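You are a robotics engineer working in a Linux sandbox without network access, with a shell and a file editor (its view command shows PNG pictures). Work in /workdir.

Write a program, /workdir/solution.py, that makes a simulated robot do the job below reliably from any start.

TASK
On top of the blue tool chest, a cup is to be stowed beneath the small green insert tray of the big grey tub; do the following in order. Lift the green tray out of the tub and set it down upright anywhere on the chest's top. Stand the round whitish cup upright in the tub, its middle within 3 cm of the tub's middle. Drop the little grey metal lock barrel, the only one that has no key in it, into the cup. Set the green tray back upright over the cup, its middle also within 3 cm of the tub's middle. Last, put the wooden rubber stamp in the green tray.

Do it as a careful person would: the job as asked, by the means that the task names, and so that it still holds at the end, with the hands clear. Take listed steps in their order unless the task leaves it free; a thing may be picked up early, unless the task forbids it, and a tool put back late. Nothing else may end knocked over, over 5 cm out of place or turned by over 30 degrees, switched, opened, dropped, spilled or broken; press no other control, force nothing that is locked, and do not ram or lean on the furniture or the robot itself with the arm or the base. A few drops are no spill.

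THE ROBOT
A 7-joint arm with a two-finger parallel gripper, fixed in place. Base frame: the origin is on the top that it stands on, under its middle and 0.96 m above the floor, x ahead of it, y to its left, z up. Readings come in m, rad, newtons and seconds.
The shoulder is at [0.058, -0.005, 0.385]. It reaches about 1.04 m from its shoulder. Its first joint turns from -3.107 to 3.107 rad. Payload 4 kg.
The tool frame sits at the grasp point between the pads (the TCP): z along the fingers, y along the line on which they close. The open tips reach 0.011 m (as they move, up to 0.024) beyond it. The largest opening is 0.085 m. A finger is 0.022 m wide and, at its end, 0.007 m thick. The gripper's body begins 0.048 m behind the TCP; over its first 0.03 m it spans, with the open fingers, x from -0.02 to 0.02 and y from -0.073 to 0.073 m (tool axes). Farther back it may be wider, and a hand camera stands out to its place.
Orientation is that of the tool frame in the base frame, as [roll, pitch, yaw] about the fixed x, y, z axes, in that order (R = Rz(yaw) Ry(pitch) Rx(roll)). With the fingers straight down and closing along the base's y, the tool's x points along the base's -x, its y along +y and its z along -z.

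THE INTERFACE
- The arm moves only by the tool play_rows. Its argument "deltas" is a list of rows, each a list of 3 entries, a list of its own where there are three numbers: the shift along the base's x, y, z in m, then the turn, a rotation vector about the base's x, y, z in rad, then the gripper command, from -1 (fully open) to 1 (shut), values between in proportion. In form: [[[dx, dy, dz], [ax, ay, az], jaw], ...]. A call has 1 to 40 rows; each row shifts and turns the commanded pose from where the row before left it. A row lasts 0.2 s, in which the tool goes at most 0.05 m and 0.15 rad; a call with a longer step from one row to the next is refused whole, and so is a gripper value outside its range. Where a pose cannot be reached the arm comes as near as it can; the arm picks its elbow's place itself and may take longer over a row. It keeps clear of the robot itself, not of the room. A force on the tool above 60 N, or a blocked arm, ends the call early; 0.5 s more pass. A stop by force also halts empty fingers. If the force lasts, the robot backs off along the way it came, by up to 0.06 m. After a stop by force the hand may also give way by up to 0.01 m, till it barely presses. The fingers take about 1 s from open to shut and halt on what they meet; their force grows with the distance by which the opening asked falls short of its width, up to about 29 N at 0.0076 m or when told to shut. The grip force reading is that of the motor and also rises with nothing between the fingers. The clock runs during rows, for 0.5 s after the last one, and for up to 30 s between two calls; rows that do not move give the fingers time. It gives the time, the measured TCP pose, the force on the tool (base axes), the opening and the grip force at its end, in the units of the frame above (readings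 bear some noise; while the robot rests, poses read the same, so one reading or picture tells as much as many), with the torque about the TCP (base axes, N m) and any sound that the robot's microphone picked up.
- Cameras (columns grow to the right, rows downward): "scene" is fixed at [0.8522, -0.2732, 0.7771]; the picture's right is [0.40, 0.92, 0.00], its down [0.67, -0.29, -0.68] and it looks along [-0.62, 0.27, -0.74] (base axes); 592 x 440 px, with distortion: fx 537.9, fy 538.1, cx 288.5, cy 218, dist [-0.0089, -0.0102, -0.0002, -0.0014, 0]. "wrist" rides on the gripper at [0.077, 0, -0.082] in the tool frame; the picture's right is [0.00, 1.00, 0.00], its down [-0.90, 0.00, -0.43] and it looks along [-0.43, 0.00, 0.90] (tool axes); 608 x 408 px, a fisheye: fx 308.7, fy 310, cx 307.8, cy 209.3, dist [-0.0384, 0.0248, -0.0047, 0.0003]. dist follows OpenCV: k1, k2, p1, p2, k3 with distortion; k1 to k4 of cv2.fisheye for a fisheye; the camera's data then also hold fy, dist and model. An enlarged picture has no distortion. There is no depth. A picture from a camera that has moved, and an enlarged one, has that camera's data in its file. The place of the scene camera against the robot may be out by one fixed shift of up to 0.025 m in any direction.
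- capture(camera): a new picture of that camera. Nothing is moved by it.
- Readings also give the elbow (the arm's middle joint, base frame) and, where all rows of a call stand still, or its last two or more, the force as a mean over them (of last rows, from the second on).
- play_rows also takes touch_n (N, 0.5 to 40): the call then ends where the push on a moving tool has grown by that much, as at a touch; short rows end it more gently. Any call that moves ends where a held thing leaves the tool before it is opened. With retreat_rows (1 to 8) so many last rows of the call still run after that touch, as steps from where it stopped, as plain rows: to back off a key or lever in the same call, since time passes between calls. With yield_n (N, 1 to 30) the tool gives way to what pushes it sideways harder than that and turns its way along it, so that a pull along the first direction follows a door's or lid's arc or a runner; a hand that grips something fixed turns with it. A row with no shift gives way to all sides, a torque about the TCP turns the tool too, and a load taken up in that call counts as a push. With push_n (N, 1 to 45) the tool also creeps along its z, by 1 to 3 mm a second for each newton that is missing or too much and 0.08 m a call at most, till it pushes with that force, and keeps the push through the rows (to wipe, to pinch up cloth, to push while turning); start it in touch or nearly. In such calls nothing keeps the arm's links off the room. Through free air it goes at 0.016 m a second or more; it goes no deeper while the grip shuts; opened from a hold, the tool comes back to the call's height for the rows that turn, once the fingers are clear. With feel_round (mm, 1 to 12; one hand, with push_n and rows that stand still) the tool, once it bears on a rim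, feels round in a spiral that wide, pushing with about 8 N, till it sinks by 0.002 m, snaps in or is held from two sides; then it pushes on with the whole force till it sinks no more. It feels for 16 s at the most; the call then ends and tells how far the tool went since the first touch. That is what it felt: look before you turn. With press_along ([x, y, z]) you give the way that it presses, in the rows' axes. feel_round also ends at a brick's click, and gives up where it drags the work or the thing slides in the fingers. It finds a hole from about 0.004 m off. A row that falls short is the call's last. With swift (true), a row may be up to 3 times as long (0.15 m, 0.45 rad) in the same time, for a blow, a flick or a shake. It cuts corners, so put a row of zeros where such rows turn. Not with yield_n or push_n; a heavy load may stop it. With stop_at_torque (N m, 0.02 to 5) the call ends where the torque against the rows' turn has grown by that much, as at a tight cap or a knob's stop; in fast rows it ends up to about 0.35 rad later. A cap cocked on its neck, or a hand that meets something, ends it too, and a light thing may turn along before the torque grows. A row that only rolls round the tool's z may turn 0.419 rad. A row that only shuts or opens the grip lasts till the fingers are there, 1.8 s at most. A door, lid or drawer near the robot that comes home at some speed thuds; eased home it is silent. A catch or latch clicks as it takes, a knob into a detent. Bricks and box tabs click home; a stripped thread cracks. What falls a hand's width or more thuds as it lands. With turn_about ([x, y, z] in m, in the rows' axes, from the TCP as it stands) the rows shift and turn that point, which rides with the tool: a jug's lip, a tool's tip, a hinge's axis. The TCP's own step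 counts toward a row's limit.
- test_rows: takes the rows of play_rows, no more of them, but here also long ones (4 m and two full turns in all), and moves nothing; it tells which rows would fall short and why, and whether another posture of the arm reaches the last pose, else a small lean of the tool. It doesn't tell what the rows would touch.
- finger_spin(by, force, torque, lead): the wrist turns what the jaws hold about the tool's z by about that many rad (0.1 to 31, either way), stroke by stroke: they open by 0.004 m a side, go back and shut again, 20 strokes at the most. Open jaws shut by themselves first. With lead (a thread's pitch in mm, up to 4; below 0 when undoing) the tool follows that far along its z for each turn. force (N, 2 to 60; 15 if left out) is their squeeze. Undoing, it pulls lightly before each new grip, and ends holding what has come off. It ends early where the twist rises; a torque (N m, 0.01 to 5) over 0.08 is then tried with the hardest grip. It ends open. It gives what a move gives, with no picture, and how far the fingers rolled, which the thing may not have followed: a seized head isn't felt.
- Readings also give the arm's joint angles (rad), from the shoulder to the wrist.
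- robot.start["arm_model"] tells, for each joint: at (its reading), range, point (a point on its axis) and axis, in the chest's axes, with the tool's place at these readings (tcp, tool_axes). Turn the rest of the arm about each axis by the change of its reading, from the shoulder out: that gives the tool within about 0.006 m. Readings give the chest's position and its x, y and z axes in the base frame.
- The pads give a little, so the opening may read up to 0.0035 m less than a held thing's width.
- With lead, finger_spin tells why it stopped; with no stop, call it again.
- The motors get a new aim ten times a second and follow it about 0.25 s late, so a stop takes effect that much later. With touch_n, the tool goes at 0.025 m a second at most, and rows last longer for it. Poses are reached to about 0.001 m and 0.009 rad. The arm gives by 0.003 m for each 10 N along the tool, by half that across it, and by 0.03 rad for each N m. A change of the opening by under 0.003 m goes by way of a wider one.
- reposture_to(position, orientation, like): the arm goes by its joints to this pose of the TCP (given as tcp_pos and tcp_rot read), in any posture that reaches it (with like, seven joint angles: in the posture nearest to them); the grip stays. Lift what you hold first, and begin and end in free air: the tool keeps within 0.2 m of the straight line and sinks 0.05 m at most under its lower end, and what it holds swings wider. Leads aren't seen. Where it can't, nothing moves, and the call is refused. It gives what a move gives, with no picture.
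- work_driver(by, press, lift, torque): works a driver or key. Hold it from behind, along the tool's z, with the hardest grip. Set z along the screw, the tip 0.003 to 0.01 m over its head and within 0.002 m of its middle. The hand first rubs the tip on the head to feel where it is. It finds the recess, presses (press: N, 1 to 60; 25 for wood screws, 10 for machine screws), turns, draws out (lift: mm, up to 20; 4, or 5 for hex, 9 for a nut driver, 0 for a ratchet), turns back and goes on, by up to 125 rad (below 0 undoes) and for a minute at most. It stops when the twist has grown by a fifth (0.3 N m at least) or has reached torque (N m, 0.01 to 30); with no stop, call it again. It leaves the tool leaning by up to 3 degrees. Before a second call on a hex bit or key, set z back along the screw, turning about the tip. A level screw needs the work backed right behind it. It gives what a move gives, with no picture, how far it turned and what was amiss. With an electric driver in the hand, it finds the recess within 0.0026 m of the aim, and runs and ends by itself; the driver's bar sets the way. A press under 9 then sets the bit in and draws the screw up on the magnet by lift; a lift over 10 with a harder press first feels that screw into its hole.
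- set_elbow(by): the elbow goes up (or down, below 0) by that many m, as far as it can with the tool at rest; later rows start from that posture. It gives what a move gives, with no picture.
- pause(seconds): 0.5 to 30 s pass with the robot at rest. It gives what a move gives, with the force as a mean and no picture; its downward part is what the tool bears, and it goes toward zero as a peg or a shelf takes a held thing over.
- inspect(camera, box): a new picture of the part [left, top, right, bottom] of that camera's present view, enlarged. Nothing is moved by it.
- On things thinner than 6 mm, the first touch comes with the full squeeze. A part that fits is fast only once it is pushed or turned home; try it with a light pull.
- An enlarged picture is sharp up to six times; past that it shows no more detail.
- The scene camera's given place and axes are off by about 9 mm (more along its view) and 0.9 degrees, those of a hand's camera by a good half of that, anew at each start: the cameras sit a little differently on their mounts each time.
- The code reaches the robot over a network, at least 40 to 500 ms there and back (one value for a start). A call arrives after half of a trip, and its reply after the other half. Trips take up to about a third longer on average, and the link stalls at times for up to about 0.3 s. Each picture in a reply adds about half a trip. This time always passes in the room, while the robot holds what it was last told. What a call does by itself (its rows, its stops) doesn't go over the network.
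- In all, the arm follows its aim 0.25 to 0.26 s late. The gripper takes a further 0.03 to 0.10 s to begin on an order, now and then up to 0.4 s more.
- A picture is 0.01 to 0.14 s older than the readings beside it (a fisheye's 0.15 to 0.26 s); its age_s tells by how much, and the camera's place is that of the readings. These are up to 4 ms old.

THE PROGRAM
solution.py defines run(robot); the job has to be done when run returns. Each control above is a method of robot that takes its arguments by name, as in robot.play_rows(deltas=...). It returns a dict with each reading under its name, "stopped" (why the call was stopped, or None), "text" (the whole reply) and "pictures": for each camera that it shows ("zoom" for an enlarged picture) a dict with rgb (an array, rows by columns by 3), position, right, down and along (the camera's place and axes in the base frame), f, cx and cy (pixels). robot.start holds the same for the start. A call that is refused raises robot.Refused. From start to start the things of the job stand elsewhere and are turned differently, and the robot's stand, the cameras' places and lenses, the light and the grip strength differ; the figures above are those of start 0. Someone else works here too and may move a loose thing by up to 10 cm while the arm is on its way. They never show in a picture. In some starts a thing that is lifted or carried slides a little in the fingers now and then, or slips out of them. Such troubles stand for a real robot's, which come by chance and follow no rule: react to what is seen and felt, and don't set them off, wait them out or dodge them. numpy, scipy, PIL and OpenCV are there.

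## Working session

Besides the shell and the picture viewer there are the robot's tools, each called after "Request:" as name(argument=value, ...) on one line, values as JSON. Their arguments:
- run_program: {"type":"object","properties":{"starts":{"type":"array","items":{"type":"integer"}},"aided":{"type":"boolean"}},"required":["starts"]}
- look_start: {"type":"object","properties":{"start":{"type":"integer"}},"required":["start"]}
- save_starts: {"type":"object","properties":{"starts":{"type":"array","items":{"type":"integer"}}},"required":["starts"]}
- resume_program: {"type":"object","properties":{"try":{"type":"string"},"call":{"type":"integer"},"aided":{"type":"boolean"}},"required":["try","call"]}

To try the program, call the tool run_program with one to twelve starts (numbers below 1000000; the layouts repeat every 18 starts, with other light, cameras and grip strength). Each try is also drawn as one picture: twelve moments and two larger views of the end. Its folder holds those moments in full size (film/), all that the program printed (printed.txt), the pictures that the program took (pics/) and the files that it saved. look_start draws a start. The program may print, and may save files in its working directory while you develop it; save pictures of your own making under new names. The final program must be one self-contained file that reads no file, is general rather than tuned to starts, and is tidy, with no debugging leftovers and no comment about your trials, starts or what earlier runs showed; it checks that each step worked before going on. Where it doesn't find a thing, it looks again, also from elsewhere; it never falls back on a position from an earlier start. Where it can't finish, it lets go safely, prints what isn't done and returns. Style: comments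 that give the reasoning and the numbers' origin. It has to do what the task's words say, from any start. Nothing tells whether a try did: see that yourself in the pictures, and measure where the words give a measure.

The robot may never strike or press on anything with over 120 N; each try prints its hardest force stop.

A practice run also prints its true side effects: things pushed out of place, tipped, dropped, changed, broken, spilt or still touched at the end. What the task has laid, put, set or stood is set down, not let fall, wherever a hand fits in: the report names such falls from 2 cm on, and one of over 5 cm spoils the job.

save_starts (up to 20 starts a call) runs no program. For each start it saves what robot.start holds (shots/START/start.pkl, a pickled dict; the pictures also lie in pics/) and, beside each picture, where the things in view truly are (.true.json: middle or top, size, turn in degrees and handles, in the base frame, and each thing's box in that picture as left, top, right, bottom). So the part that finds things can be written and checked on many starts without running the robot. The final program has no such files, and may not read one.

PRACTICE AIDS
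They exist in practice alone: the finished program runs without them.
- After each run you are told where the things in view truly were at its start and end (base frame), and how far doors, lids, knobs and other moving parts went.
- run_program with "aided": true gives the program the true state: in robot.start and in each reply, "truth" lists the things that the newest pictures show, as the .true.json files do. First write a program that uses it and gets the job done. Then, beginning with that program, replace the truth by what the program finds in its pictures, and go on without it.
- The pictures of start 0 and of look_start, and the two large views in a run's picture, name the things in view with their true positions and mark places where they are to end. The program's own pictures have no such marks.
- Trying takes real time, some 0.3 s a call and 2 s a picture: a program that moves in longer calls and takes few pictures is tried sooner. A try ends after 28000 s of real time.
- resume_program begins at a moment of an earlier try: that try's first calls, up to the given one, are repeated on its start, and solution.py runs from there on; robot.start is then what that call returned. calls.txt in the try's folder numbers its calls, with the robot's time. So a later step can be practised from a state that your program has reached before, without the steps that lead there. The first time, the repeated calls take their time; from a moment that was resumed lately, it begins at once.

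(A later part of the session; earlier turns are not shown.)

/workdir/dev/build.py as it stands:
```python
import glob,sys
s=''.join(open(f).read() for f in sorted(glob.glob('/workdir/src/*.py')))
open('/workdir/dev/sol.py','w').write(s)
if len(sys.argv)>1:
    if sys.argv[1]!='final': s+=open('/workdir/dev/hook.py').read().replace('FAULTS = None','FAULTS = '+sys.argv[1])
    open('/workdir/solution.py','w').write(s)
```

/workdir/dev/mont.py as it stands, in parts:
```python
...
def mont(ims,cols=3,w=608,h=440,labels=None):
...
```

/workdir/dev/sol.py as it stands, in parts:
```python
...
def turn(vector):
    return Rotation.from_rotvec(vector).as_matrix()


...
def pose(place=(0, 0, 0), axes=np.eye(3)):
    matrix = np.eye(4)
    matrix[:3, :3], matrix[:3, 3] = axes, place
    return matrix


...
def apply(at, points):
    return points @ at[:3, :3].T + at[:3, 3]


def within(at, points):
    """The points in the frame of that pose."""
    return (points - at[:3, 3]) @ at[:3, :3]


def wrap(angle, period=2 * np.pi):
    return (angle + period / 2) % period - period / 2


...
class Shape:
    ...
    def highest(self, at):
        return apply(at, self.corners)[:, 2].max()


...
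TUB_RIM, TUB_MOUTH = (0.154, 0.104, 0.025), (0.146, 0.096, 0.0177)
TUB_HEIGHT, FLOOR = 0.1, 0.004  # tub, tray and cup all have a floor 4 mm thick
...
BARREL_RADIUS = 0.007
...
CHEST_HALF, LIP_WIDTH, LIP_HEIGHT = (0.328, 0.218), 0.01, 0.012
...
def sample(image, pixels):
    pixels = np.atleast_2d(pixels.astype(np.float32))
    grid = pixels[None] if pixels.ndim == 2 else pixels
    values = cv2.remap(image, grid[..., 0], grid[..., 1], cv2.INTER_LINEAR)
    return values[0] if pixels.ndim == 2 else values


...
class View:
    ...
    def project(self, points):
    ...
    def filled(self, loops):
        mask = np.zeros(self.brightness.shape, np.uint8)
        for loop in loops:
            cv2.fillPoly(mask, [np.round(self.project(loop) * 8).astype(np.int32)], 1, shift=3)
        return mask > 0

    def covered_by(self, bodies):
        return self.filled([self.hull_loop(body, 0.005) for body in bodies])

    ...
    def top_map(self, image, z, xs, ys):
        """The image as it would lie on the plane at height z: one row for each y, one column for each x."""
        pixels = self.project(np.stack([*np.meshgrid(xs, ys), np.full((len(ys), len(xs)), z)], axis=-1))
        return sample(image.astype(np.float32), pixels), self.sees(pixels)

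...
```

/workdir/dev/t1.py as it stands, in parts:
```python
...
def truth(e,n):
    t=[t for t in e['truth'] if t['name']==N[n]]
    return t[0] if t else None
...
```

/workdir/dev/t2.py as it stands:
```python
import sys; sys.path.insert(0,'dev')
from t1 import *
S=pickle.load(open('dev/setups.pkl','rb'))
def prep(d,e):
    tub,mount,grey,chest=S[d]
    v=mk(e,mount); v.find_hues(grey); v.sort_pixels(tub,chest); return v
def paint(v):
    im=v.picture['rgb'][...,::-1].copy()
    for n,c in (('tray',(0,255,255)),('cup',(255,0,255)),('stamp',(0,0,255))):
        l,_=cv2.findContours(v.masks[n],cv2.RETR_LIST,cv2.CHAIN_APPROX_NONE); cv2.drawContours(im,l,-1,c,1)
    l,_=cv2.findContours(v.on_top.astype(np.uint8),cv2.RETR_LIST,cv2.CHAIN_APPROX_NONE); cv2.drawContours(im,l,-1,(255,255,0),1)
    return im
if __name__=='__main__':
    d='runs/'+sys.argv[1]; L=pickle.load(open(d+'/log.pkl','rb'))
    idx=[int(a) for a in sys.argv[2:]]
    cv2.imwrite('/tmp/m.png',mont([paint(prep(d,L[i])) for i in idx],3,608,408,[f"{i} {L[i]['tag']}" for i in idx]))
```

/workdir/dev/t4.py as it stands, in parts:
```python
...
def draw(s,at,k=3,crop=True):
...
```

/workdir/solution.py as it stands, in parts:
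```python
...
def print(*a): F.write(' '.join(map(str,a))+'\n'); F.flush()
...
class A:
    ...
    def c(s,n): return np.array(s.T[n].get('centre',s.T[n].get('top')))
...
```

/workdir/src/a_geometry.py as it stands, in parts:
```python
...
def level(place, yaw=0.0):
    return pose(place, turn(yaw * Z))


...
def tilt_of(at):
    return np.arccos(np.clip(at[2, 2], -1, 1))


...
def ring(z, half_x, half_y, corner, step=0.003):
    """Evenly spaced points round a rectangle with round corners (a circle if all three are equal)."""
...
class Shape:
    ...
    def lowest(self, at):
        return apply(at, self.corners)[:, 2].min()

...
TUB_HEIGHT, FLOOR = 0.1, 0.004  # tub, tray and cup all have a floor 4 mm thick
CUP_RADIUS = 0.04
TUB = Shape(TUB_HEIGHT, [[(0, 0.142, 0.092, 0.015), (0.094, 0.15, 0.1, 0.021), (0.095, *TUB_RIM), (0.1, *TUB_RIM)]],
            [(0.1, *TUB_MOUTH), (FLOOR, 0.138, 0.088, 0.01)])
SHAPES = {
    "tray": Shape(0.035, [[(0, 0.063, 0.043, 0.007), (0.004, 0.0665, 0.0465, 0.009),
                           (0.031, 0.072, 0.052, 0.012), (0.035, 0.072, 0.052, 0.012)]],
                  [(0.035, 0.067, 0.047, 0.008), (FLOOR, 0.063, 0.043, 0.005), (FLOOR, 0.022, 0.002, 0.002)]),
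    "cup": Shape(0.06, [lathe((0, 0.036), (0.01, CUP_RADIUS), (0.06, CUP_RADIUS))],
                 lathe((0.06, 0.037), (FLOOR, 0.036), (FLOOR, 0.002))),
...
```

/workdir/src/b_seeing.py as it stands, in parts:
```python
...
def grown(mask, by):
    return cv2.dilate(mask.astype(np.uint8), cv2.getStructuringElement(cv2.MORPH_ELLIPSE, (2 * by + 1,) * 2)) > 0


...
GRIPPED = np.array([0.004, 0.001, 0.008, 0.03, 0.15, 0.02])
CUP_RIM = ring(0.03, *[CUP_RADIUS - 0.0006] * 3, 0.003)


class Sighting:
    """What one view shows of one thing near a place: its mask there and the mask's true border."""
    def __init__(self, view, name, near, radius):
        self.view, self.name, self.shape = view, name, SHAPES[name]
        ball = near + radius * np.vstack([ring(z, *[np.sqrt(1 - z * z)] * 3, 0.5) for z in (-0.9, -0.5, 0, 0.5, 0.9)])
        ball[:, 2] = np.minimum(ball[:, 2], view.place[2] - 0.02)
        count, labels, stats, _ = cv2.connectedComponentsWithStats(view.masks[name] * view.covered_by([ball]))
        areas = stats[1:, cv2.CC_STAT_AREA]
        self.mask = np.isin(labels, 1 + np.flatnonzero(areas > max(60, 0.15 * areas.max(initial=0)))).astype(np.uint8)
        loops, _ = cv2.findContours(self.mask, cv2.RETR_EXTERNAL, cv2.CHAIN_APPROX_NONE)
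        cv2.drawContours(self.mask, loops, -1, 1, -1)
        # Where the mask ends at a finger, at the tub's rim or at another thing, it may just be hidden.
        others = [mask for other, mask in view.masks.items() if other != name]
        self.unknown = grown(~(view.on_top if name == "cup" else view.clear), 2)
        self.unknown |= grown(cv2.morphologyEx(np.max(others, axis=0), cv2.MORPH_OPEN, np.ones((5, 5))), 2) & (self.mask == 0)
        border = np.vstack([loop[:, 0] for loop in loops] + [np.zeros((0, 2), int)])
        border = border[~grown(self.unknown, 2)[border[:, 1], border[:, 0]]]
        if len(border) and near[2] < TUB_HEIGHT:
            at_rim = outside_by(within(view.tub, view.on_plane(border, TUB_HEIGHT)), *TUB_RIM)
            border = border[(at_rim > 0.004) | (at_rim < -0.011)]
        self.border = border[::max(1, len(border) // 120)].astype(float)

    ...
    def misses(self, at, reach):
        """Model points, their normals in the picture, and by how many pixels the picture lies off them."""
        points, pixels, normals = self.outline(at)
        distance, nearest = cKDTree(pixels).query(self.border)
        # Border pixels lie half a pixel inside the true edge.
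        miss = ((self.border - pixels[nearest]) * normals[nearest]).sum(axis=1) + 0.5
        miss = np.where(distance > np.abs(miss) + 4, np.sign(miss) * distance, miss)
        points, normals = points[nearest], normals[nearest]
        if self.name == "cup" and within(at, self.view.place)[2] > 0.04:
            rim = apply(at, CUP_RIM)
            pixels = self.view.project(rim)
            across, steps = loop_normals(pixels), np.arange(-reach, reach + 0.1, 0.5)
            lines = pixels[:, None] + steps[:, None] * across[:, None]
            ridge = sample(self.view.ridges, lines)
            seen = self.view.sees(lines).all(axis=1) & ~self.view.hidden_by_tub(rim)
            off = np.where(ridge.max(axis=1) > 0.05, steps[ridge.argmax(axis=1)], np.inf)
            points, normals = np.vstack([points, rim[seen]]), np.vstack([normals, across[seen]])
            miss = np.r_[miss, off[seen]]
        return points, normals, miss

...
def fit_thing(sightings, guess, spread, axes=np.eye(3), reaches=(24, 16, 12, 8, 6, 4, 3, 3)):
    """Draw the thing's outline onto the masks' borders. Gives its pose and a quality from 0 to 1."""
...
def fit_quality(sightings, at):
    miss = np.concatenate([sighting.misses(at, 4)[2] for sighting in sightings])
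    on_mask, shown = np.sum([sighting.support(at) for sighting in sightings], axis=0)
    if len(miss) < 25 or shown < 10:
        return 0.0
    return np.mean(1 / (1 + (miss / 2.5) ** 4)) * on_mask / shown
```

View /tmp/m.png

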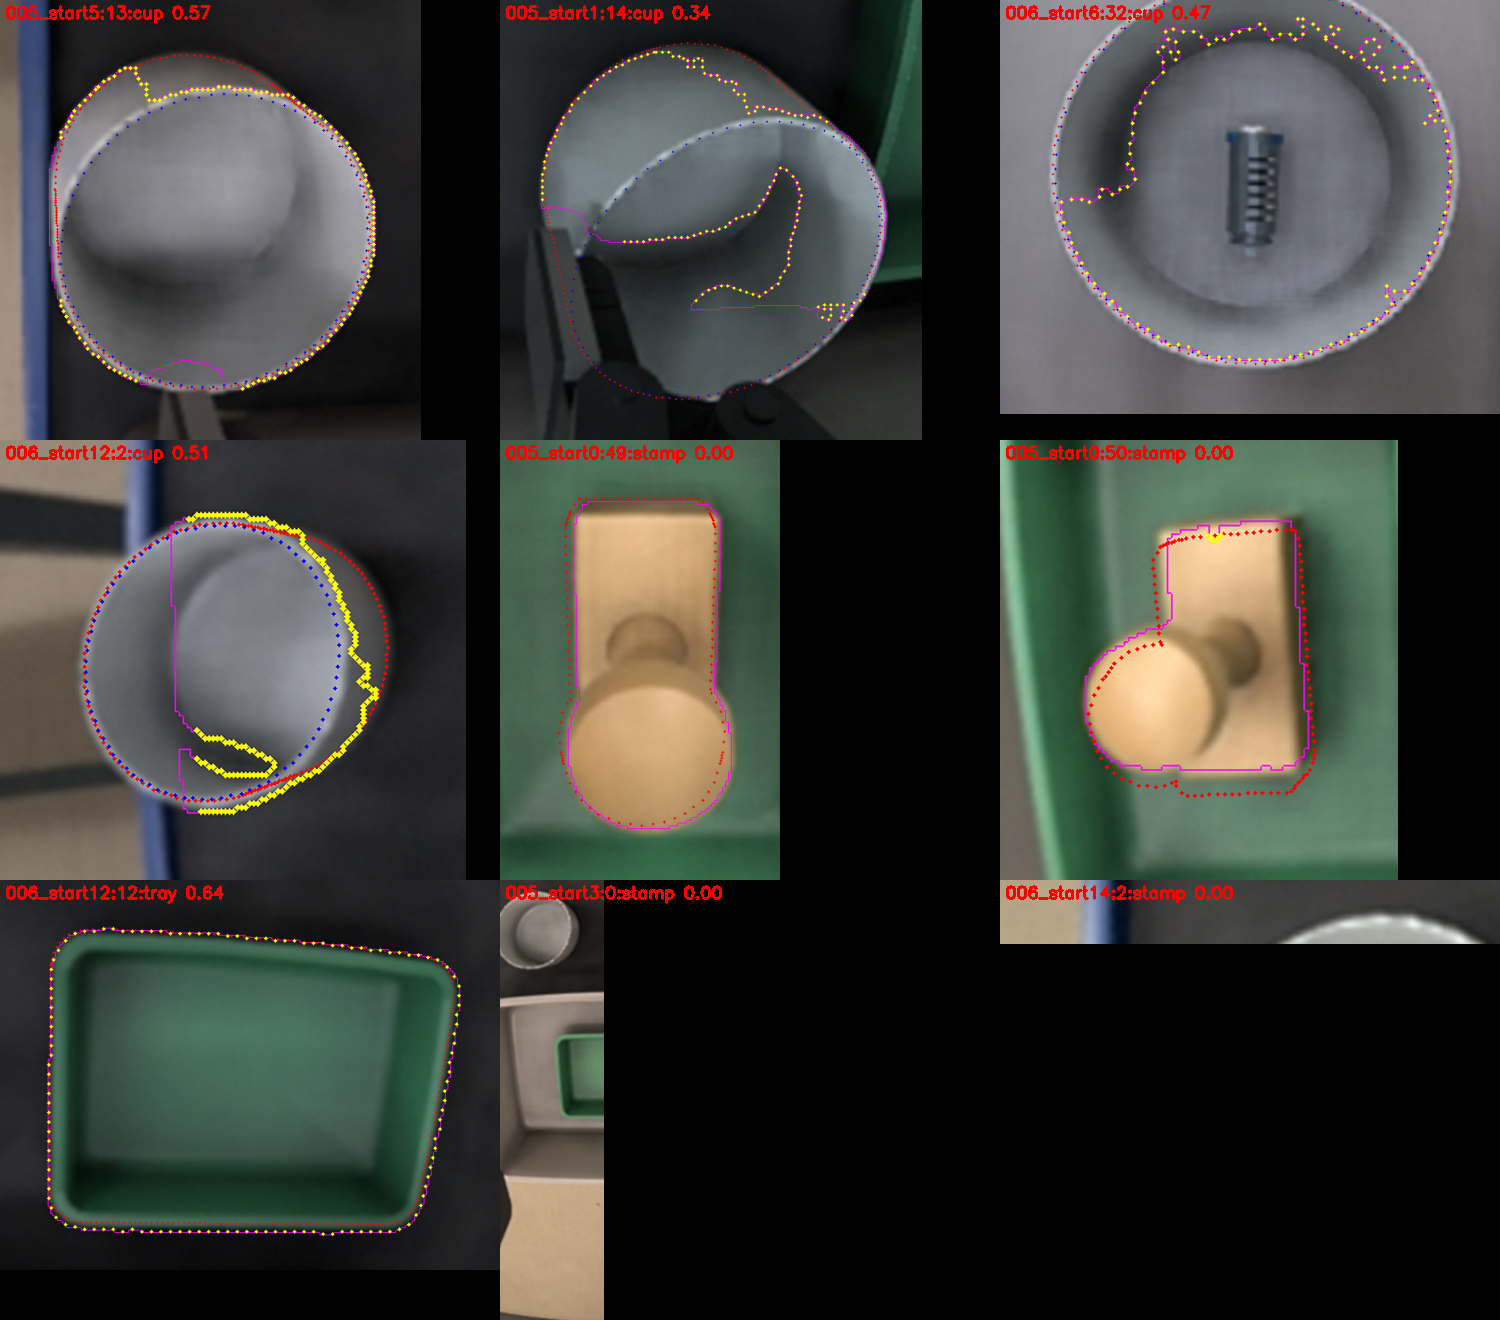

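```bash
cd /workdir && python3 - <<'E'
import pickle
s=pickle.load(open('shots/0/start.pkl','rb'))
print(s.keys()); print(s['arm_model'])
E
python3 - <<'E'
s=open('/workdir/src/b_seeing.py').read()
s=s.replace('''        others = [mask for other, mask in view.masks.items() if other != name]
        self.unknown = grown(~(view.on_top if name == "cup" else view.clear), 2)
        self.unknown |= grown(cv2.morphologyEx(np.max(others, axis=0), cv2.MORPH_OPEN, np.ones((5, 5))), 2) & (self.mask == 0)
''','''        self.unknown = grown(~(view.on_top if name == "cup" else view.clear), 2)
        for other in HIDDEN_BY[name]:
            self.unknown |= grown(cv2.morphologyEx(view.masks[other], cv2.MORPH_OPEN, np.ones((5, 5))), 2) & (self.mask == 0)
''')
s=s.replace('''CUP_RIM = ring(0.03, *[CUP_RADIUS - 0.0006] * 3, 0.003)
''','''CUP_RIM = ring(0.03, *[CUP_RADIUS - 0.0003] * 3, 0.003)
HIDDEN_BY = {"tray": ("cup", "stamp"), "cup": ("tray", "stamp"), "stamp": ()}
''')
s=s.replace('''        points, normals = points[nearest], normals[nearest]
        if self.name == "cup" and''','''        # Shade takes bites out of the cup's mask, so a border well inside its outline says nothing.
        telling = (miss > -reach) | (self.name != "cup")
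        points, normals, miss = points[nearest[telling]], normals[nearest[telling]], miss[telling]
        if self.name == "cup" and''')
s=s.replace("(miss / 2.5) ** 4","(miss / 3.5) ** 4")
open('/workdir/src/b_seeing.py','w').write(s)
s=open('/workdir/src/a_geometry.py').read()
s=s.replace("CUP_RADIUS = 0.04\n","CUP_RADIUS = 0.0405\n")
open('/workdir/src/a_geometry.py','w').write(s)
E
python3 dev/build.py; python3 dev/t3.py | sed 's/np.float64//'
cat > dev/t5.py <<'E'
import sys; sys.path.insert(0,'dev')
from t4 import *
import collections
R=collections.defaultdict(list)
for d in S:
    L=pickle.load(open(d+'/log.pkl','rb'))
    for i,e in enumerate(L):
        w=e['tag'].split()
        if len(w)<2 or w[1]=='barrel': continue
        n=w[1]; t=truth(e,n)
        if t is None: continue
        if w[0]=='gripped':
            v=prep(d,e); rel=np.linalg.inv(v.tool)@level(t['centre'],np.radians(t['yaw']))
        if w[0] in('lifted','held','carried','low') and e['last']['width']>0.001:
            v=prep(d,e); g=v.tool@rel
            s=Sighting(v,n,g[:3,3],SHAPES[n].radius+0.02)
            at,q=fit_thing([s],g,GRIPPED,v.tool[:3,:3])
            err=(at[:3,3]-t['centre'])*1000
            R[(n,w[0])].append((np.hypot(*err[:2]),abs(err[2]),abs(np.degrees(tilt_of(at))-t['tilt']),abs(SHAPES[n].lowest(at)-t['foot_top_z'][0])*1000,q,t['tilt'],np.linalg.norm(g[:3,3]-t['centre'])*1000,d[5:],i))
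for k in sorted(R):
    a=np.array([r[:7] for r in R[k]])
    print(k,len(a),'xy,z,tilt,low,q,truetilt,moved med',np.round(np.median(a,0),1),'max',np.round(a.max(0),1),'qmin %.2f'%a[:,4].min(),R[k][a[:,2].argmax()][7:],R[k][a[:,4].argmin()][7:])
E
python3 dev/t5.py
```

```text
dict_keys(['stopped', 'text', 'time', 'tcp_pos', 'tcp_rot', 'contact_force', 'wrist_torque', 'width', 'gripper_force', 'joint angles', 'elbow', 'chest position', 'chest axes', 'pictures', 'arm_model'])
{'at': [-0.48136, 0.65328, 0.30927, 1.30202, -0.19897, 1.21597, -2.34241], 'range': [[-3.05433, 3.05433], [-2.19911, 2.19911], [-3.05433, 3.05433], [0.03491, 2.53073], [-3.05433, 3.05433], [-2.04204, 2.04204], [-3.05433, 3.05433]], 'point': [[0.06, 0.0, -0.1283], [0.0575, -0.0048, 0.0], [0.1679, -0.0696, 0.1671], [0.2854, -0.1241, 0.333], [0.4258, -0.2597, 0.2595], [0.4951, -0.3308, 0.2227], [0.4953, -0.3307, 0.0552]], 'axis': [[0.0, 0.0, 1.0], [0.463, 0.8863, 0.0], [-0.5387, 0.2814, -0.7941], [0.6554, 0.7323, -0.185], [-0.6535, 0.6726, 0.3472], [0.7173, 0.6968, 0.0004], [-0.0005, 0.0, 1.0]], 'slides': [False, False, False, False, False, False, False], 'tcp': [0.4954, -0.3307, -0.0868], 'tool_axes': [[-1.0, 0.0007, -0.0005], [0.0007, 1.0, 0.0], [0.0005, 0.0, -1.0]]}
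('cup', 'after', False, (0.03)) 3 err med 0.9 max 8.3 yaw med 0.0 max 0.0 q med 0.89 min 0.00 t 0.01 ('006_start1', 22) ('006_start1', 22)
('cup', 'after', True, (0.03)) 45 err med 1.2 max 2.4 yaw med 0.0 max 0.0 q med 0.87 min 0.73 t 0.01 ('006_start11', 31) ('006_start9', 29)
('cup', 'end', False, (0.03)) 1 err med 34.7 max 34.7 yaw med 0.0 max 0.0 q med 0.00 min 0.00 t 0.01 ('006_start1', 50) ('006_start1', 50)
('cup', 'end', True, (0.03)) 15 err med 7.8 max 12.0 yaw med 0.0 max 0.0 q med 0.00 min 0.00 t 0.01 ('006_start8', 50) ('005_start0', 50)
('cup', 'hover', False, (0.03)) 19 err med 1.4 max 2.0 yaw med 0.0 max 0.0 q med 0.91 min 0.87 t 0.01 ('006_start6', 15) ('005_start5', 13)
('cup', 'near', False, (0.03)) 19 err med 1.3 max 1.9 yaw med 0.0 max 0.0 q med 0.81 min 0.71 t 0.01 ('006_start11', 14) ('005_start5', 14)
('cup', 'survey', False, (0.03)) 48 err med 1.4 max 4.3 yaw med 0.0 max 0.0 q med 0.94 min 0.79 t 0.01 ('006_start12', 1) ('006_start12', 2)
('stamp', 'after', False, (0.1)) 1 err med 1.7 max 1.7 yaw med 0.8 max 0.8 q med 1.00 min 1.00 t 0.02 ('006_start1', 49) ('006_start1', 49)
('stamp', 'after', True, (0.11)) 14 err med 1.6 max 3.0 yaw med 0.6 max 0.9 q med 1.00 min 0.99 t 0.02 ('006_start4', 49) ('006_start14', 49)
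('stamp', 'end', False, (0.1)) 1 err med 1.2 max 1.2 yaw med 0.4 max 0.4 q med 0.96 min 0.96 t 0.02 ('006_start1', 50) ('006_start1', 50)
('stamp', 'end', True, (0.11)) 14 err med 2.6 max 4.8 yaw med 2.8 max 9.2 q med 0.90 min 0.76 t 0.02 ('006_start4', 50) ('006_start2', 50)
('stamp', 'hover', False, (0.04)) 16 err med 2.1 max 2.8 yaw med 0.6 max 1.3 q med 0.99 min 0.92 t 0.02 ('006_start7', 43) ('006_start2', 41)
('stamp', 'near', False, (0.04)) 16 err med 2.0 max 3.3 yaw med 0.5 max 1.2 q med 0.98 min 0.89 t 0.02 ('006_start7', 44) ('006_start2', 42)
('stamp', 'survey', False, (0.04)) 48 err med 1.9 max 8.0 yaw med 1.5 max 16.3 q med 0.93 min 0.00 t 0.02 ('006_start14', 2) ('005_start3', 0)
('tray', 'after', False, (0.02)) 16 err med 1.7 max 2.6 yaw med 0.3 max 0.9 q med 0.87 min 0.78 t 0.01 ('006_start12', 12) ('006_start12', 12)
('tray', 'after', False, (0.08)) 1 err med 0.2 max 0.2 yaw med 0.0 max 0.0 q med 0.94 min 0.94 t 0.01 ('006_start1', 40) ('006_start1', 40)
('tray', 'after', True, (0.08)) 15 err med 1.3 max 2.1 yaw med 0.3 max 1.3 q med 1.00 min 0.99 t 0.01 ('006_start11', 42) ('006_start4', 40)
('tray', 'end', False, (0.08)) 1 err med 2.6 max 2.6 yaw med 0.1 max 0.1 q med 0.90 min 0.90 t 0.01 ('006_start1', 50) ('006_start1', 50)
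('tray', 'end', True, (0.08)) 15 err med 1.5 max 3.1 yaw med 0.4 max 1.3 q med 1.00 min 1.00 t 0.01 ('006_start12', 50) ('006_start12', 50)
('tray', 'hover', False, (0.02)) 17 err med 1.5 max 2.6 yaw med 0.3 max 1.1 q med 0.90 min 0.83 t 0.01 ('006_start12', 31) ('006_start12', 31)
('tray', 'hover', True, (0.02)) 17 err med 1.3 max 2.1 yaw med 0.2 max 1.1 q med 1.00 min 1.00 t 0.01 ('005_start0', 3) ('006_start4', 3)
('tray', 'near', False, (0.02)) 17 err med 1.2 max 2.7 yaw med 0.3 max 0.9 q med 0.98 min 0.93 t 0.01 ('006_start10', 32) ('006_start4', 32)
('tray', 'near', True, (0.02)) 17 err med 1.0 max 2.0 yaw med 0.2 max 1.1 q med 1.00 min 0.99 t 0.01 ('006_start4', 4) ('006_start4', 4)
('tray', 'survey', True, (0.02)) 48 err med 1.5 max 3.9 yaw med 0.2 max 1.3 q med 1.00 min 0.96 t 0.01 ('006_start12', 1) ('006_start11', 2)
('cup', 'carried') 15 xy,z,tilt,low,q,truetilt,moved med [2.2 1.1 3.3 0.6 0.5 0.  0.7] max [11.3  9.7 19.9  3.2  0.7  0.  19.3] qmin 0.38 ('005_start1', 20) ('006_start4', 18)
('cup', 'held') 15 xy,z,tilt,low,q,truetilt,moved med [1.4 0.6 0.5 0.5 0.8 0.  0.5] max [ 9.5  5.3  7.5  9.7  0.9  0.  18.8] qmin 0.40 ('006_start12', 17) ('006_start6', 19)
('cup', 'lifted') 16 xy,z,tilt,low,q,truetilt,moved med [1.4 0.8 0.4 0.5 0.8 0.  0.7] max [ 1.9  1.8  1.7  1.5  0.9  0.  19.1] qmin 0.62 ('006_start11', 18) ('005_start5', 16)
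('cup', 'low') 15 xy,z,tilt,low,q,truetilt,moved med [1.7 0.8 1.6 2.2 0.4 0.  0.7] max [11.8 15.6 26.8  5.8  0.7  0.  18.9] qmin 0.36 ('005_start1', 21) ('006_start9', 19)
('stamp', 'carried') 15 xy,z,tilt,low,q,truetilt,moved med [10.1 10.5 16.4 17.9  0.9  1.   0.6] max [13.3 17.8 25.3 26.5  1.   1.   1.5] qmin 0.84 ('006_start11', 47) ('006_start10', 47)
('stamp', 'held') 16 xy,z,tilt,low,q,truetilt,moved med [ 6.3  5.9 10.   9.9  0.8  0.   0.5] max [18.1 30.5 31.8 39.2  1.   1.   0.8] qmin 0.34 ('006_start13', 44) ('006_start11', 46)
('stamp', 'low') 15 xy,z,tilt,low,q,truetilt,moved med [ 9.9 10.4 16.7 18.   0.9  1.   0.8] max [13.8 16.6 25.  26.2  1.   1.   1.4] qmin 0.84 ('006_start2', 46) ('006_start14', 46)
('tray', 'carried') 32 xy,z,tilt,low,q,truetilt,moved med [1.5 1.5 1.8 0.8 1.  7.  5.5] max [ 3.6  3.7  3.2  2.6  1.   7.  14.6] qmin 0.90 ('006_start11', 38) ('006_start9', 36)
('tray', 'held') 32 xy,z,tilt,low,q,truetilt,moved med [1.4 1.8 1.9 0.8 1.  7.  5.1] max [ 3.9  5.2  3.4  2.6  1.   7.  14.8] qmin 0.97 ('006_start6', 7) ('006_start9', 7)
('tray', 'lifted') 32 xy,z,tilt,low,q,truetilt,moved med [2.2 2.  2.1 0.9 1.  7.  4.8] max [5.3 6.1 4.7 2.4 1.  7.  7. ] qmin 0.90 ('006_start14', 6) ('006_start13', 6)
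('tray', 'low') 32 xy,z,tilt,low,q,truetilt,moved med [1.5 1.6 2.  0.8 1.  7.  5.3] max [ 3.   3.3  3.2  2.6  1.   7.  14.6] qmin 0.93 ('006_start6', 9) ('006_start9', 37)
```

```bash
cd /workdir && cat > dev/t6.py <<'E'
import sys; sys.path.insert(0,'dev')
from t4 import *
ims=[];lab=[]
for a in sys.argv[1:]:
    d,i,n=a.split(':'); d='runs/'+d; e=pickle.load(open(d+'/log.pkl','rb'))[int(i)]
    v=prep(d,e); t=truth(e,n); g=level(t['centre'],np.radians(t['yaw']))
    s=Sighting(v,n,g[:3,3],SHAPES[n].radius+0.02); at,q=fit_thing([s],g,GRIPPED,v.tool[:3,:3])
    ims.append(draw(s,g)); lab.append(a+' %.2f'%q)
cv2.imwrite('/tmp/m.png',mont(ims,3,560,480,lab))
E
python3 dev/t6.py 006_start11:47:stamp 006_start13:44:stamp 006_start11:46:stamp 005_start1:20:cup 005_start1:21:cup 006_start12:17:cup
```

```text
(no output)
```

View /tmp/m.png

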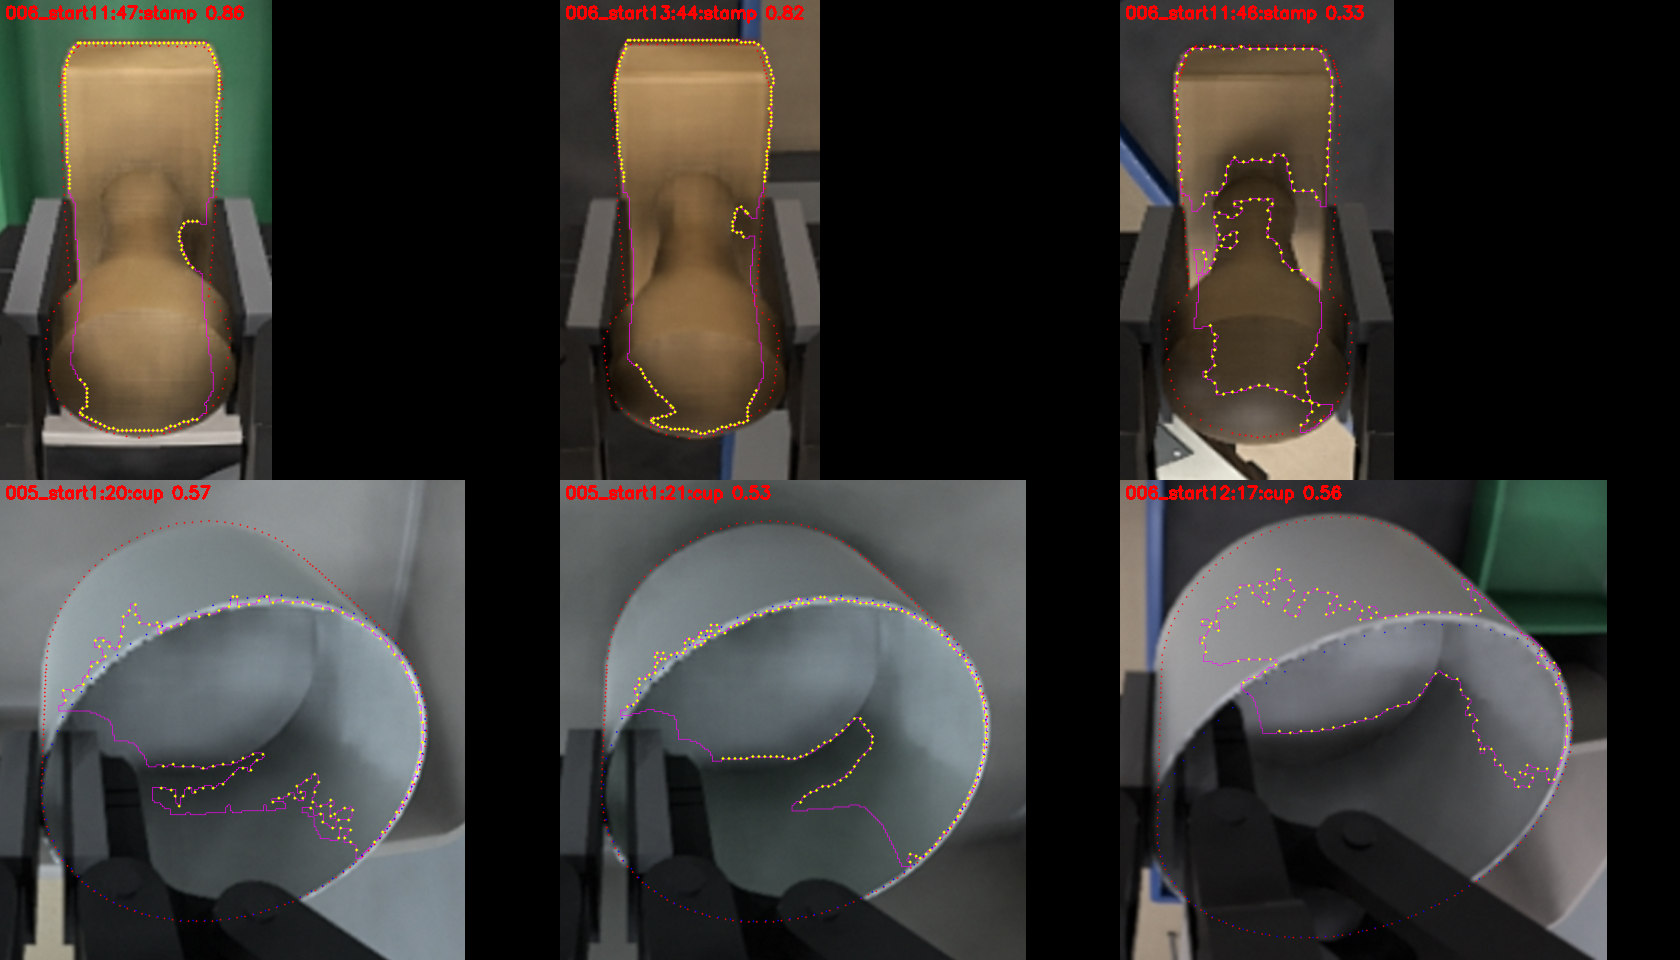

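```bash
cd /workdir && cat > dev/t7.py <<'E'
import sys; sys.path.insert(0,'dev')
from t2 import *
for d in S:
    L=pickle.load(open(d+'/log.pkl','rb')); prev=None
    for i,e in enumerate(L):
        w=e['tag'].split()
        if len(w)<2: continue
        n=w[1]; t=truth(e,n); l=e['last']
        if t is None: continue
        tool=pose(l['tcp_pos'],Rotation.from_euler('xyz',l['tcp_rot']).as_matrix())
        rel=within(tool,np.array(t['centre']))
        if w[0] in('gripped',): prev=rel; pt=t['tilt']; py=t['yaw']-np.degrees(l['tcp_rot'][2])
        elif w[0] in('lifted','held','carried','low','touched'):
            dd=(rel-prev)*1000
            if np.linalg.norm(dd)>(9 if n=='tray' and w[0]=='lifted' else 3) : print(d[5:],i,e['tag'],np.round(dd),'tilt',pt,t['tilt'],'dyaw',round(wrap(t['yaw']-np.degrees(l['tcp_rot'][2])-py,360)),'w',l['width'],t['centre'])
            prev=rel; pt=t['tilt']; py=t['yaw']-np.degrees(l['tcp_rot'][2])
E
python3 dev/t7.py | grep -v "touched tray"; grep -h STOP runs/00[56]*/log.txt | grep -i left | cut -c1-300
```

```text
005_start0 7 held tray [-1.  0.  9.] tilt 7 7 dyaw 0 w 0.0029 [0.395, 0.061, 0.135]
005_start1 18 lifted cup [-0. -0. 19.] tilt 0 0 dyaw 0 w 0.0055 [0.452, -0.097, 0.03]
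005_start1 38 carried tray [-0.  0.  5.] tilt 7 7 dyaw 0 w 0.0027 [0.392, 0.057, 0.14]
005_start1 47 carried stamp [100. -62. 147.] tilt 0 81 dyaw -26 w 0.0 [0.54, -0.088, 0.021]
005_start1 48 low stamp [107.  55. -34.] tilt 81 81 dyaw 0 w 0.0 [0.54, -0.088, 0.021]
005_start1 49 touched stamp [ -2.   1. -40.] tilt 81 81 dyaw 0 w 0.0 [0.54, -0.088, 0.021]
005_start3 8 carried tray [-1. -0.  5.] tilt 7 7 dyaw 0 w 0.0029 [0.331, -0.174, 0.141]
006_start1 7 held tray [-1. -0.  4.] tilt 7 7 dyaw 0 w 0.0028 [0.395, 0.06, 0.144]
006_start1 17 held cup [ -6. -10. 137.] tilt 0 0 dyaw -2 w 0.0 [0.492, -0.104, 0.03]
006_start1 18 carried cup [170. -88.  -1.] tilt 0 0 dyaw 0 w 0.0 [0.492, -0.104, 0.03]
006_start1 19 low cup [ -1.   2. -87.] tilt 0 0 dyaw 0 w 0.0 [0.492, -0.104, 0.03]
006_start1 20 touched cup [  2.  -1. -48.] tilt 0 0 dyaw 0 w 0.0 [0.492, -0.104, 0.03]
006_start2 8 carried tray [-0.  1.  6.] tilt 7 7 dyaw 0 w 0.0026 [0.328, -0.126, 0.143]
006_start8 8 carried tray [1. 0. 4.] tilt 7 7 dyaw 0 w 0.0027 [0.329, -0.176, 0.145]
006_start8 36 carried tray [-0. -0.  6.] tilt 7 7 dyaw 0 w 0.0028 [0.395, 0.012, 0.144]
STOP stopped in row 8: the held thing left the tool; the commanded pose is now the measured one {'time': 62.2, 'tcp_pos': [0.5201, -0.1099, 0.1832], 'tcp_rot': [3.142, 0.0, -1.571], 'contact_force': [0.3, 0.1, 1.2], 'wrist_torque': [-0.04, 0.02, 0.03], 'width': 0.0, 'gripper_force': 24.7, "joints al
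```

```bash
cd /workdir && cat > dev/t8.py <<'E'
import sys; sys.path.insert(0,'dev')
from t2 import *
ims=[];lab=[]
def crop(d,e,c,z):
    v=prep(d,e); g=np.arange(-0.05,0.05,0.0005)
    px=v.project(np.stack([*np.meshgrid(c[0]+g,c[1]+g),np.full((len(g),len(g)),z)],-1))
    return sample(v.picture['rgb'],px)[...,::-1]
rows=[[],[],[]]
for d in list(S)[:16]:
    L=pickle.load(open(d+'/log.pkl','rb'))
    a=[e for e in L if e['tag']=='after barrel'][1]; h=[e for e in L if e['tag']=='hover barrel'][0]
    rows[0].append(crop(d,a,truth(a,'cup')['centre'],0.015))
    rows[1].append(crop(d,h,truth(h,'barrel')['centre'],0.007))
    rows[2].append(crop(d,L[1],truth(h,'barrel')['centre'],0.007))
cv2.imwrite('/tmp/m.png',mont(rows[0]+rows[1][:8]+rows[2],8,200,200))
E
python3 dev/t8.py
```

```text
(no output)
```

View /tmp/m.png

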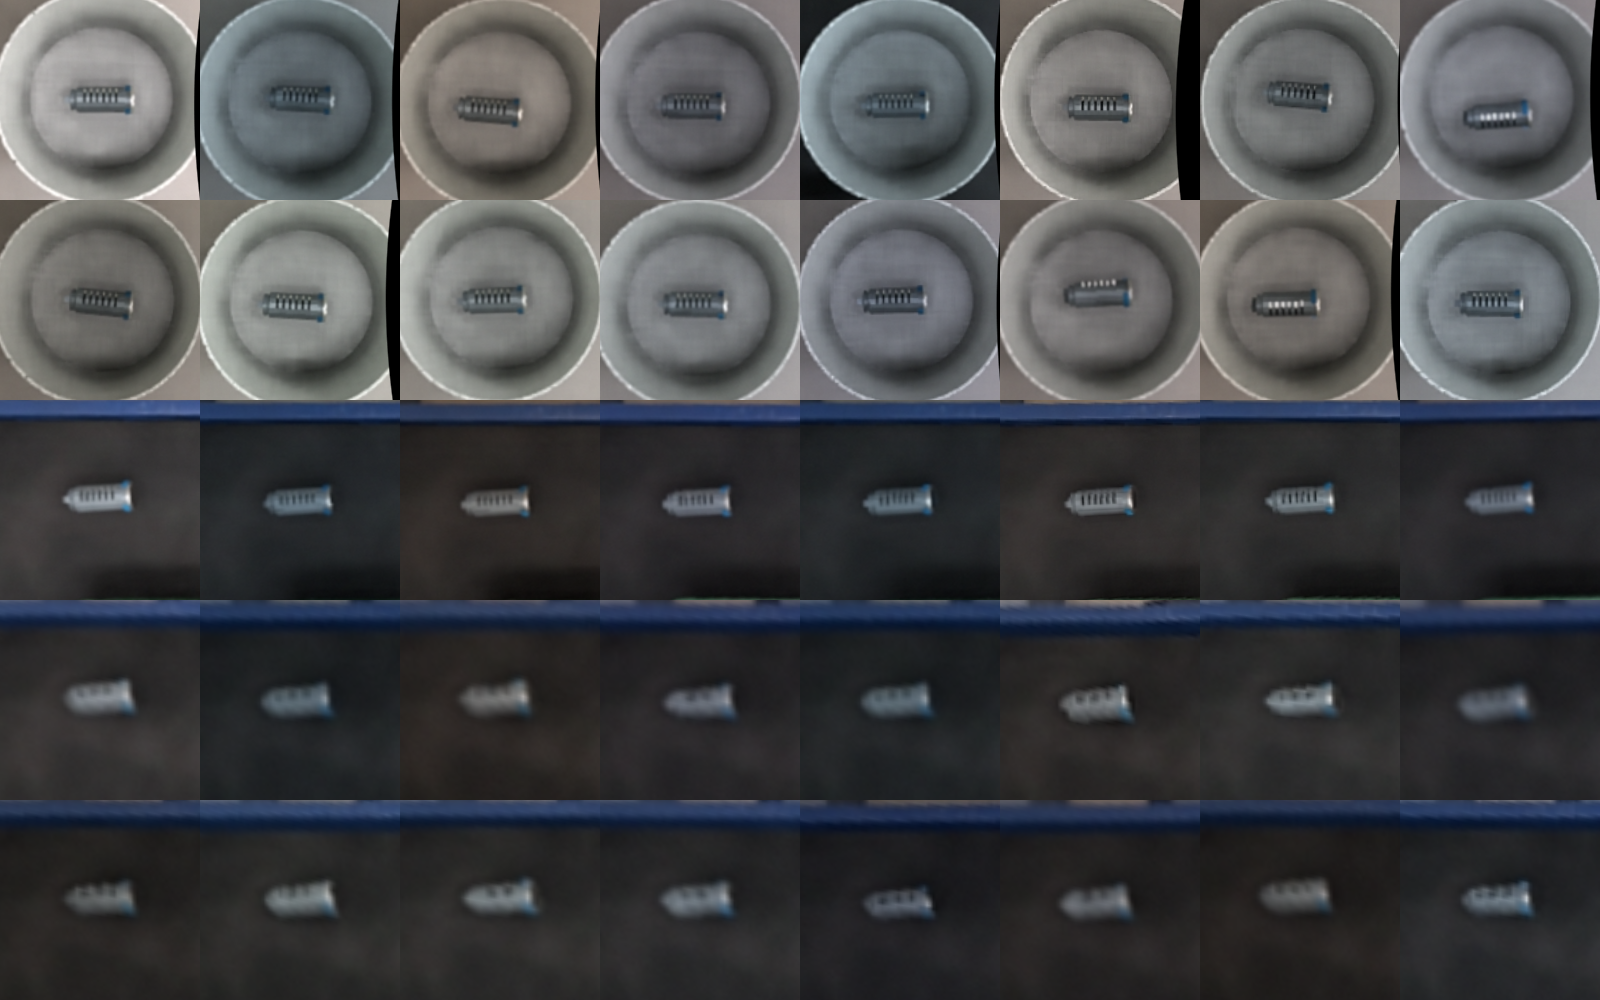

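```bash
cd /workdir && cat > src/c_barrel.py <<'E'


# ---------------------------------------------------------------- the barrel

# The level floors on which it can lie: height over the holder's middle and outline, and the holder's mouth.
FLOORS = {"chest": (0, (*CHEST_HALF, 0.001), None),
          "tub": (FLOOR - TUB_HEIGHT / 2, (0.138, 0.088, 0.01), (TUB_HEIGHT / 2, *TUB_MOUTH)),
          "tray": (FLOOR - 0.0175, (0.063, 0.043, 0.005), (0.0175, 0.067, 0.047, 0.008)),
          "cup": (FLOOR - 0.03, (0.036,) * 3, (0.03, 0.037, 0.037, 0.037))}


def bare_floor(view, holder, places):
    """The pixels in which the holder's floor should show, but for a barrel on it."""
    height, outline, mouth = FLOORS[holder]
    at = places[holder]
    bare = view.on_mat if holder == "chest" else view.clear & view.filled([apply(at, ring(*mouth))])
    bare = bare & view.filled([apply(at, ring(height + BARREL_RADIUS, *outline))])
    for name in ("tray", "cup", "stamp"):
        if name != holder and name in places and SHAPES[name].highest(places[name]) > at[2, 3] + height + 0.01:
            bare &= ~grown(view.covered_by([apply(places[name], hull) for hull in SHAPES[name].hulls]), 5)
    return ~grown(~bare, 1)


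def barrel_signal(view, holder):
    """What sets the metal off from each floor, scaled so that a barrel stands out by about 1."""
    if holder == "chest":
        return view.brightness / 0.8
    return -view.greenness / 0.2 if holder == "tray" else -view.warmth / 0.12


def spot_barrel(view, holder, places, near=None):
    """The most barrel-like patch on one floor (within 4 cm of `near`, if given): its pose and its score.

    The floor is redrawn from above at 1 mm a pixel. The score is the patch's least contrast with the
    floor beside it and beyond its ends, so that an edge or a band of shade scores nothing.
    """
    height, outline, _ = FLOORS[holder]
    rim = apply(places[holder], ring(height + BARREL_RADIUS, *outline))
    low, high = (rim.min(axis=0), rim.max(axis=0)) if near is None else (near - 0.04, near + 0.04)
    xs, ys, z = np.arange(low[0] - 0.02, high[0] + 0.02, 0.001), np.arange(low[1] - 0.02, high[1] + 0.02, 0.001), rim[0, 2]
    layers = view.top_map(np.dstack([barrel_signal(view, holder), bare_floor(view, holder, places)]), z, xs, ys)[0]
    valid = (layers[..., 1] > 0.99).astype(np.float32)
    layers = np.dstack([layers[..., 0] * valid, valid])
    dx, dy = np.meshgrid(np.arange(-30, 31), np.arange(-30, 31))

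    def mean_over(patch):
        total, share = cv2.split(cv2.filter2D(layers, -1, (patch / patch.sum()).astype(np.float32),
                                              borderType=cv2.BORDER_CONSTANT))
        return total / np.maximum(share, 0.01), share

    best = (None, 0.0)
    for yaw in np.radians(np.arange(0, 180, 15)):
        along, across = dx * np.cos(yaw) + dy * np.sin(yaw), dy * np.cos(yaw) - dx * np.sin(yaw)
        inner, share = mean_over((np.abs(along) < 15) & (np.abs(across) < 6))
        sides = [mean_over(patch) for sign in (1, -1) for patch in (
            (np.abs(along) < 15) & (np.abs(sign * across - 13) < 4), (np.abs(sign * along - 23) < 4) & (np.abs(across) < 8))]
        contrast = np.array([np.where(seen > 0.3, inner - mean, np.nan) for mean, seen in sides])
        fit = (share > 0.7) & (np.isfinite(contrast).sum(axis=0) > 0)
        score = np.where(fit, np.nan_to_num(contrast, nan=np.inf).min(axis=0), 0)
        row, column = np.unravel_index(score.argmax(), score.shape)
        if score[row, column] > best[1]:
            best = (pose((xs[column], ys[row], z), turn(yaw * Z) @ turn(np.pi / 2 * Y)), score[row, column])
    return best
E
python3 dev/build.py
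cat > dev/t9.py <<'E'
import sys; sys.path.insert(0,'dev')
from t2 import *
import collections
R=collections.defaultdict(list)
for d in list(S):
    L=pickle.load(open(d+'/log.pkl','rb')); T={}
    for i,e in enumerate(L):
        for n in ('tray','cup','stamp','barrel'):
            if truth(e,n): T[n]=truth(e,n)
        if e['tag'] not in ('survey','hover barrel','near barrel','after barrel','after cup','after tray','end','hover cup'): continue
        v=prep(d,e); P={'tub':S[d][0],'chest':S[d][3]}
        for n in ('tray','cup','stamp'):
            if n in T: P[n]=level(T[n]['centre'],np.radians(T[n]['yaw']))
        if T['stamp']['tilt']>5: continue
        for h in FLOORS:
            t0=time.time(); at,sc=spot_barrel(v,h,P)
            hit=at is not None and 'barrel' in T and np.linalg.norm(at[:3,3]-T['barrel']['centre'])<0.015
            err=np.linalg.norm(at[:2,3]-T['barrel']['centre'][:2])*1000 if hit else 0
            dy=abs(np.degrees(wrap(np.arctan2(at[1,2],at[0,2])-np.radians(T['barrel']['yaw']),np.pi))) if hit else 0
            R[(h,bool(hit),e['tag'] if hit else '')].append((sc,err,dy,time.time()-t0,d[5:],i,e['tag'],None if at is None else np.round(at[:2,3],3)))
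for k in sorted(R):
    a=np.array([r[:4] for r in R[k]]); o=np.argsort(a[:,0])
    print(k,len(a),'score',np.round(np.percentile(a[:,0],[0,10,50,90,100]),2),'err',np.round(a[:,1:].max(0),1),[R[k][j][4:] for j in (o[:2] if k[1] else o[-3:])])
E
time python3 dev/t9.py
```

```text
('chest', False, '') 87 score [0.16 0.18 0.33 0.51 0.78] err [0.  0.  1.7] [('006_start7', 31, 'after barrel', array([0.112, 0.075])), ('006_start10', 13, 'hover cup', array([ 0.401, -0.123])), ('006_start6', 24, 'after cup', array([ 0.385, -0.015]))]
('chest', True, 'after tray') 16 score [0.81 0.82 0.87 0.9  1.02] err [2.5 3.  1.7] [('006_start11', 12, 'after tray', array([ 0.269, -0.171])), ('005_start0', 12, 'after tray', array([ 0.268, -0.222]))]
('chest', True, 'hover barrel') 16 score [0.87 0.89 0.93 0.97 0.98] err [2.2 3.  1.6] [('006_start10', 23, 'hover barrel', array([ 0.269, -0.27 ])), ('006_start4', 23, 'hover barrel', array([ 0.267, -0.22 ]))]
('chest', True, 'hover cup') 18 score [0.48 0.82 0.89 1.02 1.12] err [11.5  3.   1.6] [('006_start6', 15, 'hover cup', array([ 0.278, -0.168])), ('006_start11', 15, 'hover cup', array([ 0.264, -0.171]))]
('chest', True, 'near barrel') 16 score [0.67 0.69 0.73 0.77 0.79] err [2.2 3.  1.6] [('006_start7', 26, 'near barrel', array([ 0.267, -0.22 ])), ('006_start9', 24, 'near barrel', array([ 0.265, -0.221]))]
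('chest', True, 'survey') 41 score [0.75 0.88 0.99 1.09 1.14] err [4.  3.  1.7] [('005_start0', 0, 'survey', array([ 0.264, -0.22 ])), ('005_start0', 2, 'survey', array([ 0.268, -0.22 ]))]
('cup', False, '') 162 score [0.   0.   0.04 0.09 0.15] err [0.  0.  0.1] [('006_start10', 0, 'survey', array([ 0.479, -0.169])), ('006_start8', 1, 'survey', array([ 0.488, -0.189])), ('006_start7', 14, 'after tray', array([ 0.502, -0.11 ]))]
('cup', True, 'after barrel') 32 score [0.67 0.72 0.79 0.9  1.05] err [ 3.7 89.   0.1] [('006_start2', 29, 'after barrel', array([0.391, 0.061])), ('006_start13', 29, 'after barrel', array([0.394, 0.062]))]
('tray', False, '') 194 score [0.   0.25 0.34 0.98 1.88] err [0.  0.  0.2] [('006_start4', 30, 'after barrel', array([ 0.271, -0.112])), ('006_start10', 29, 'after barrel', array([ 0.369, -0.147])), ('005_start0', 29, 'after barrel', array([ 0.367, -0.095]))]
('tub', False, '') 194 score [0.   0.11 0.22 0.28 0.52] err [0.  0.  0.5] [('005_start3', 1, 'survey', array([0.425, 0.088])), ('006_start8', 50, 'end', array([0.265, 0.07 ])), ('005_start3', 50, 'end', array([0.265, 0.075]))]
real	7m1.077s
user	6m59.802s
sys	0m1.336s
```

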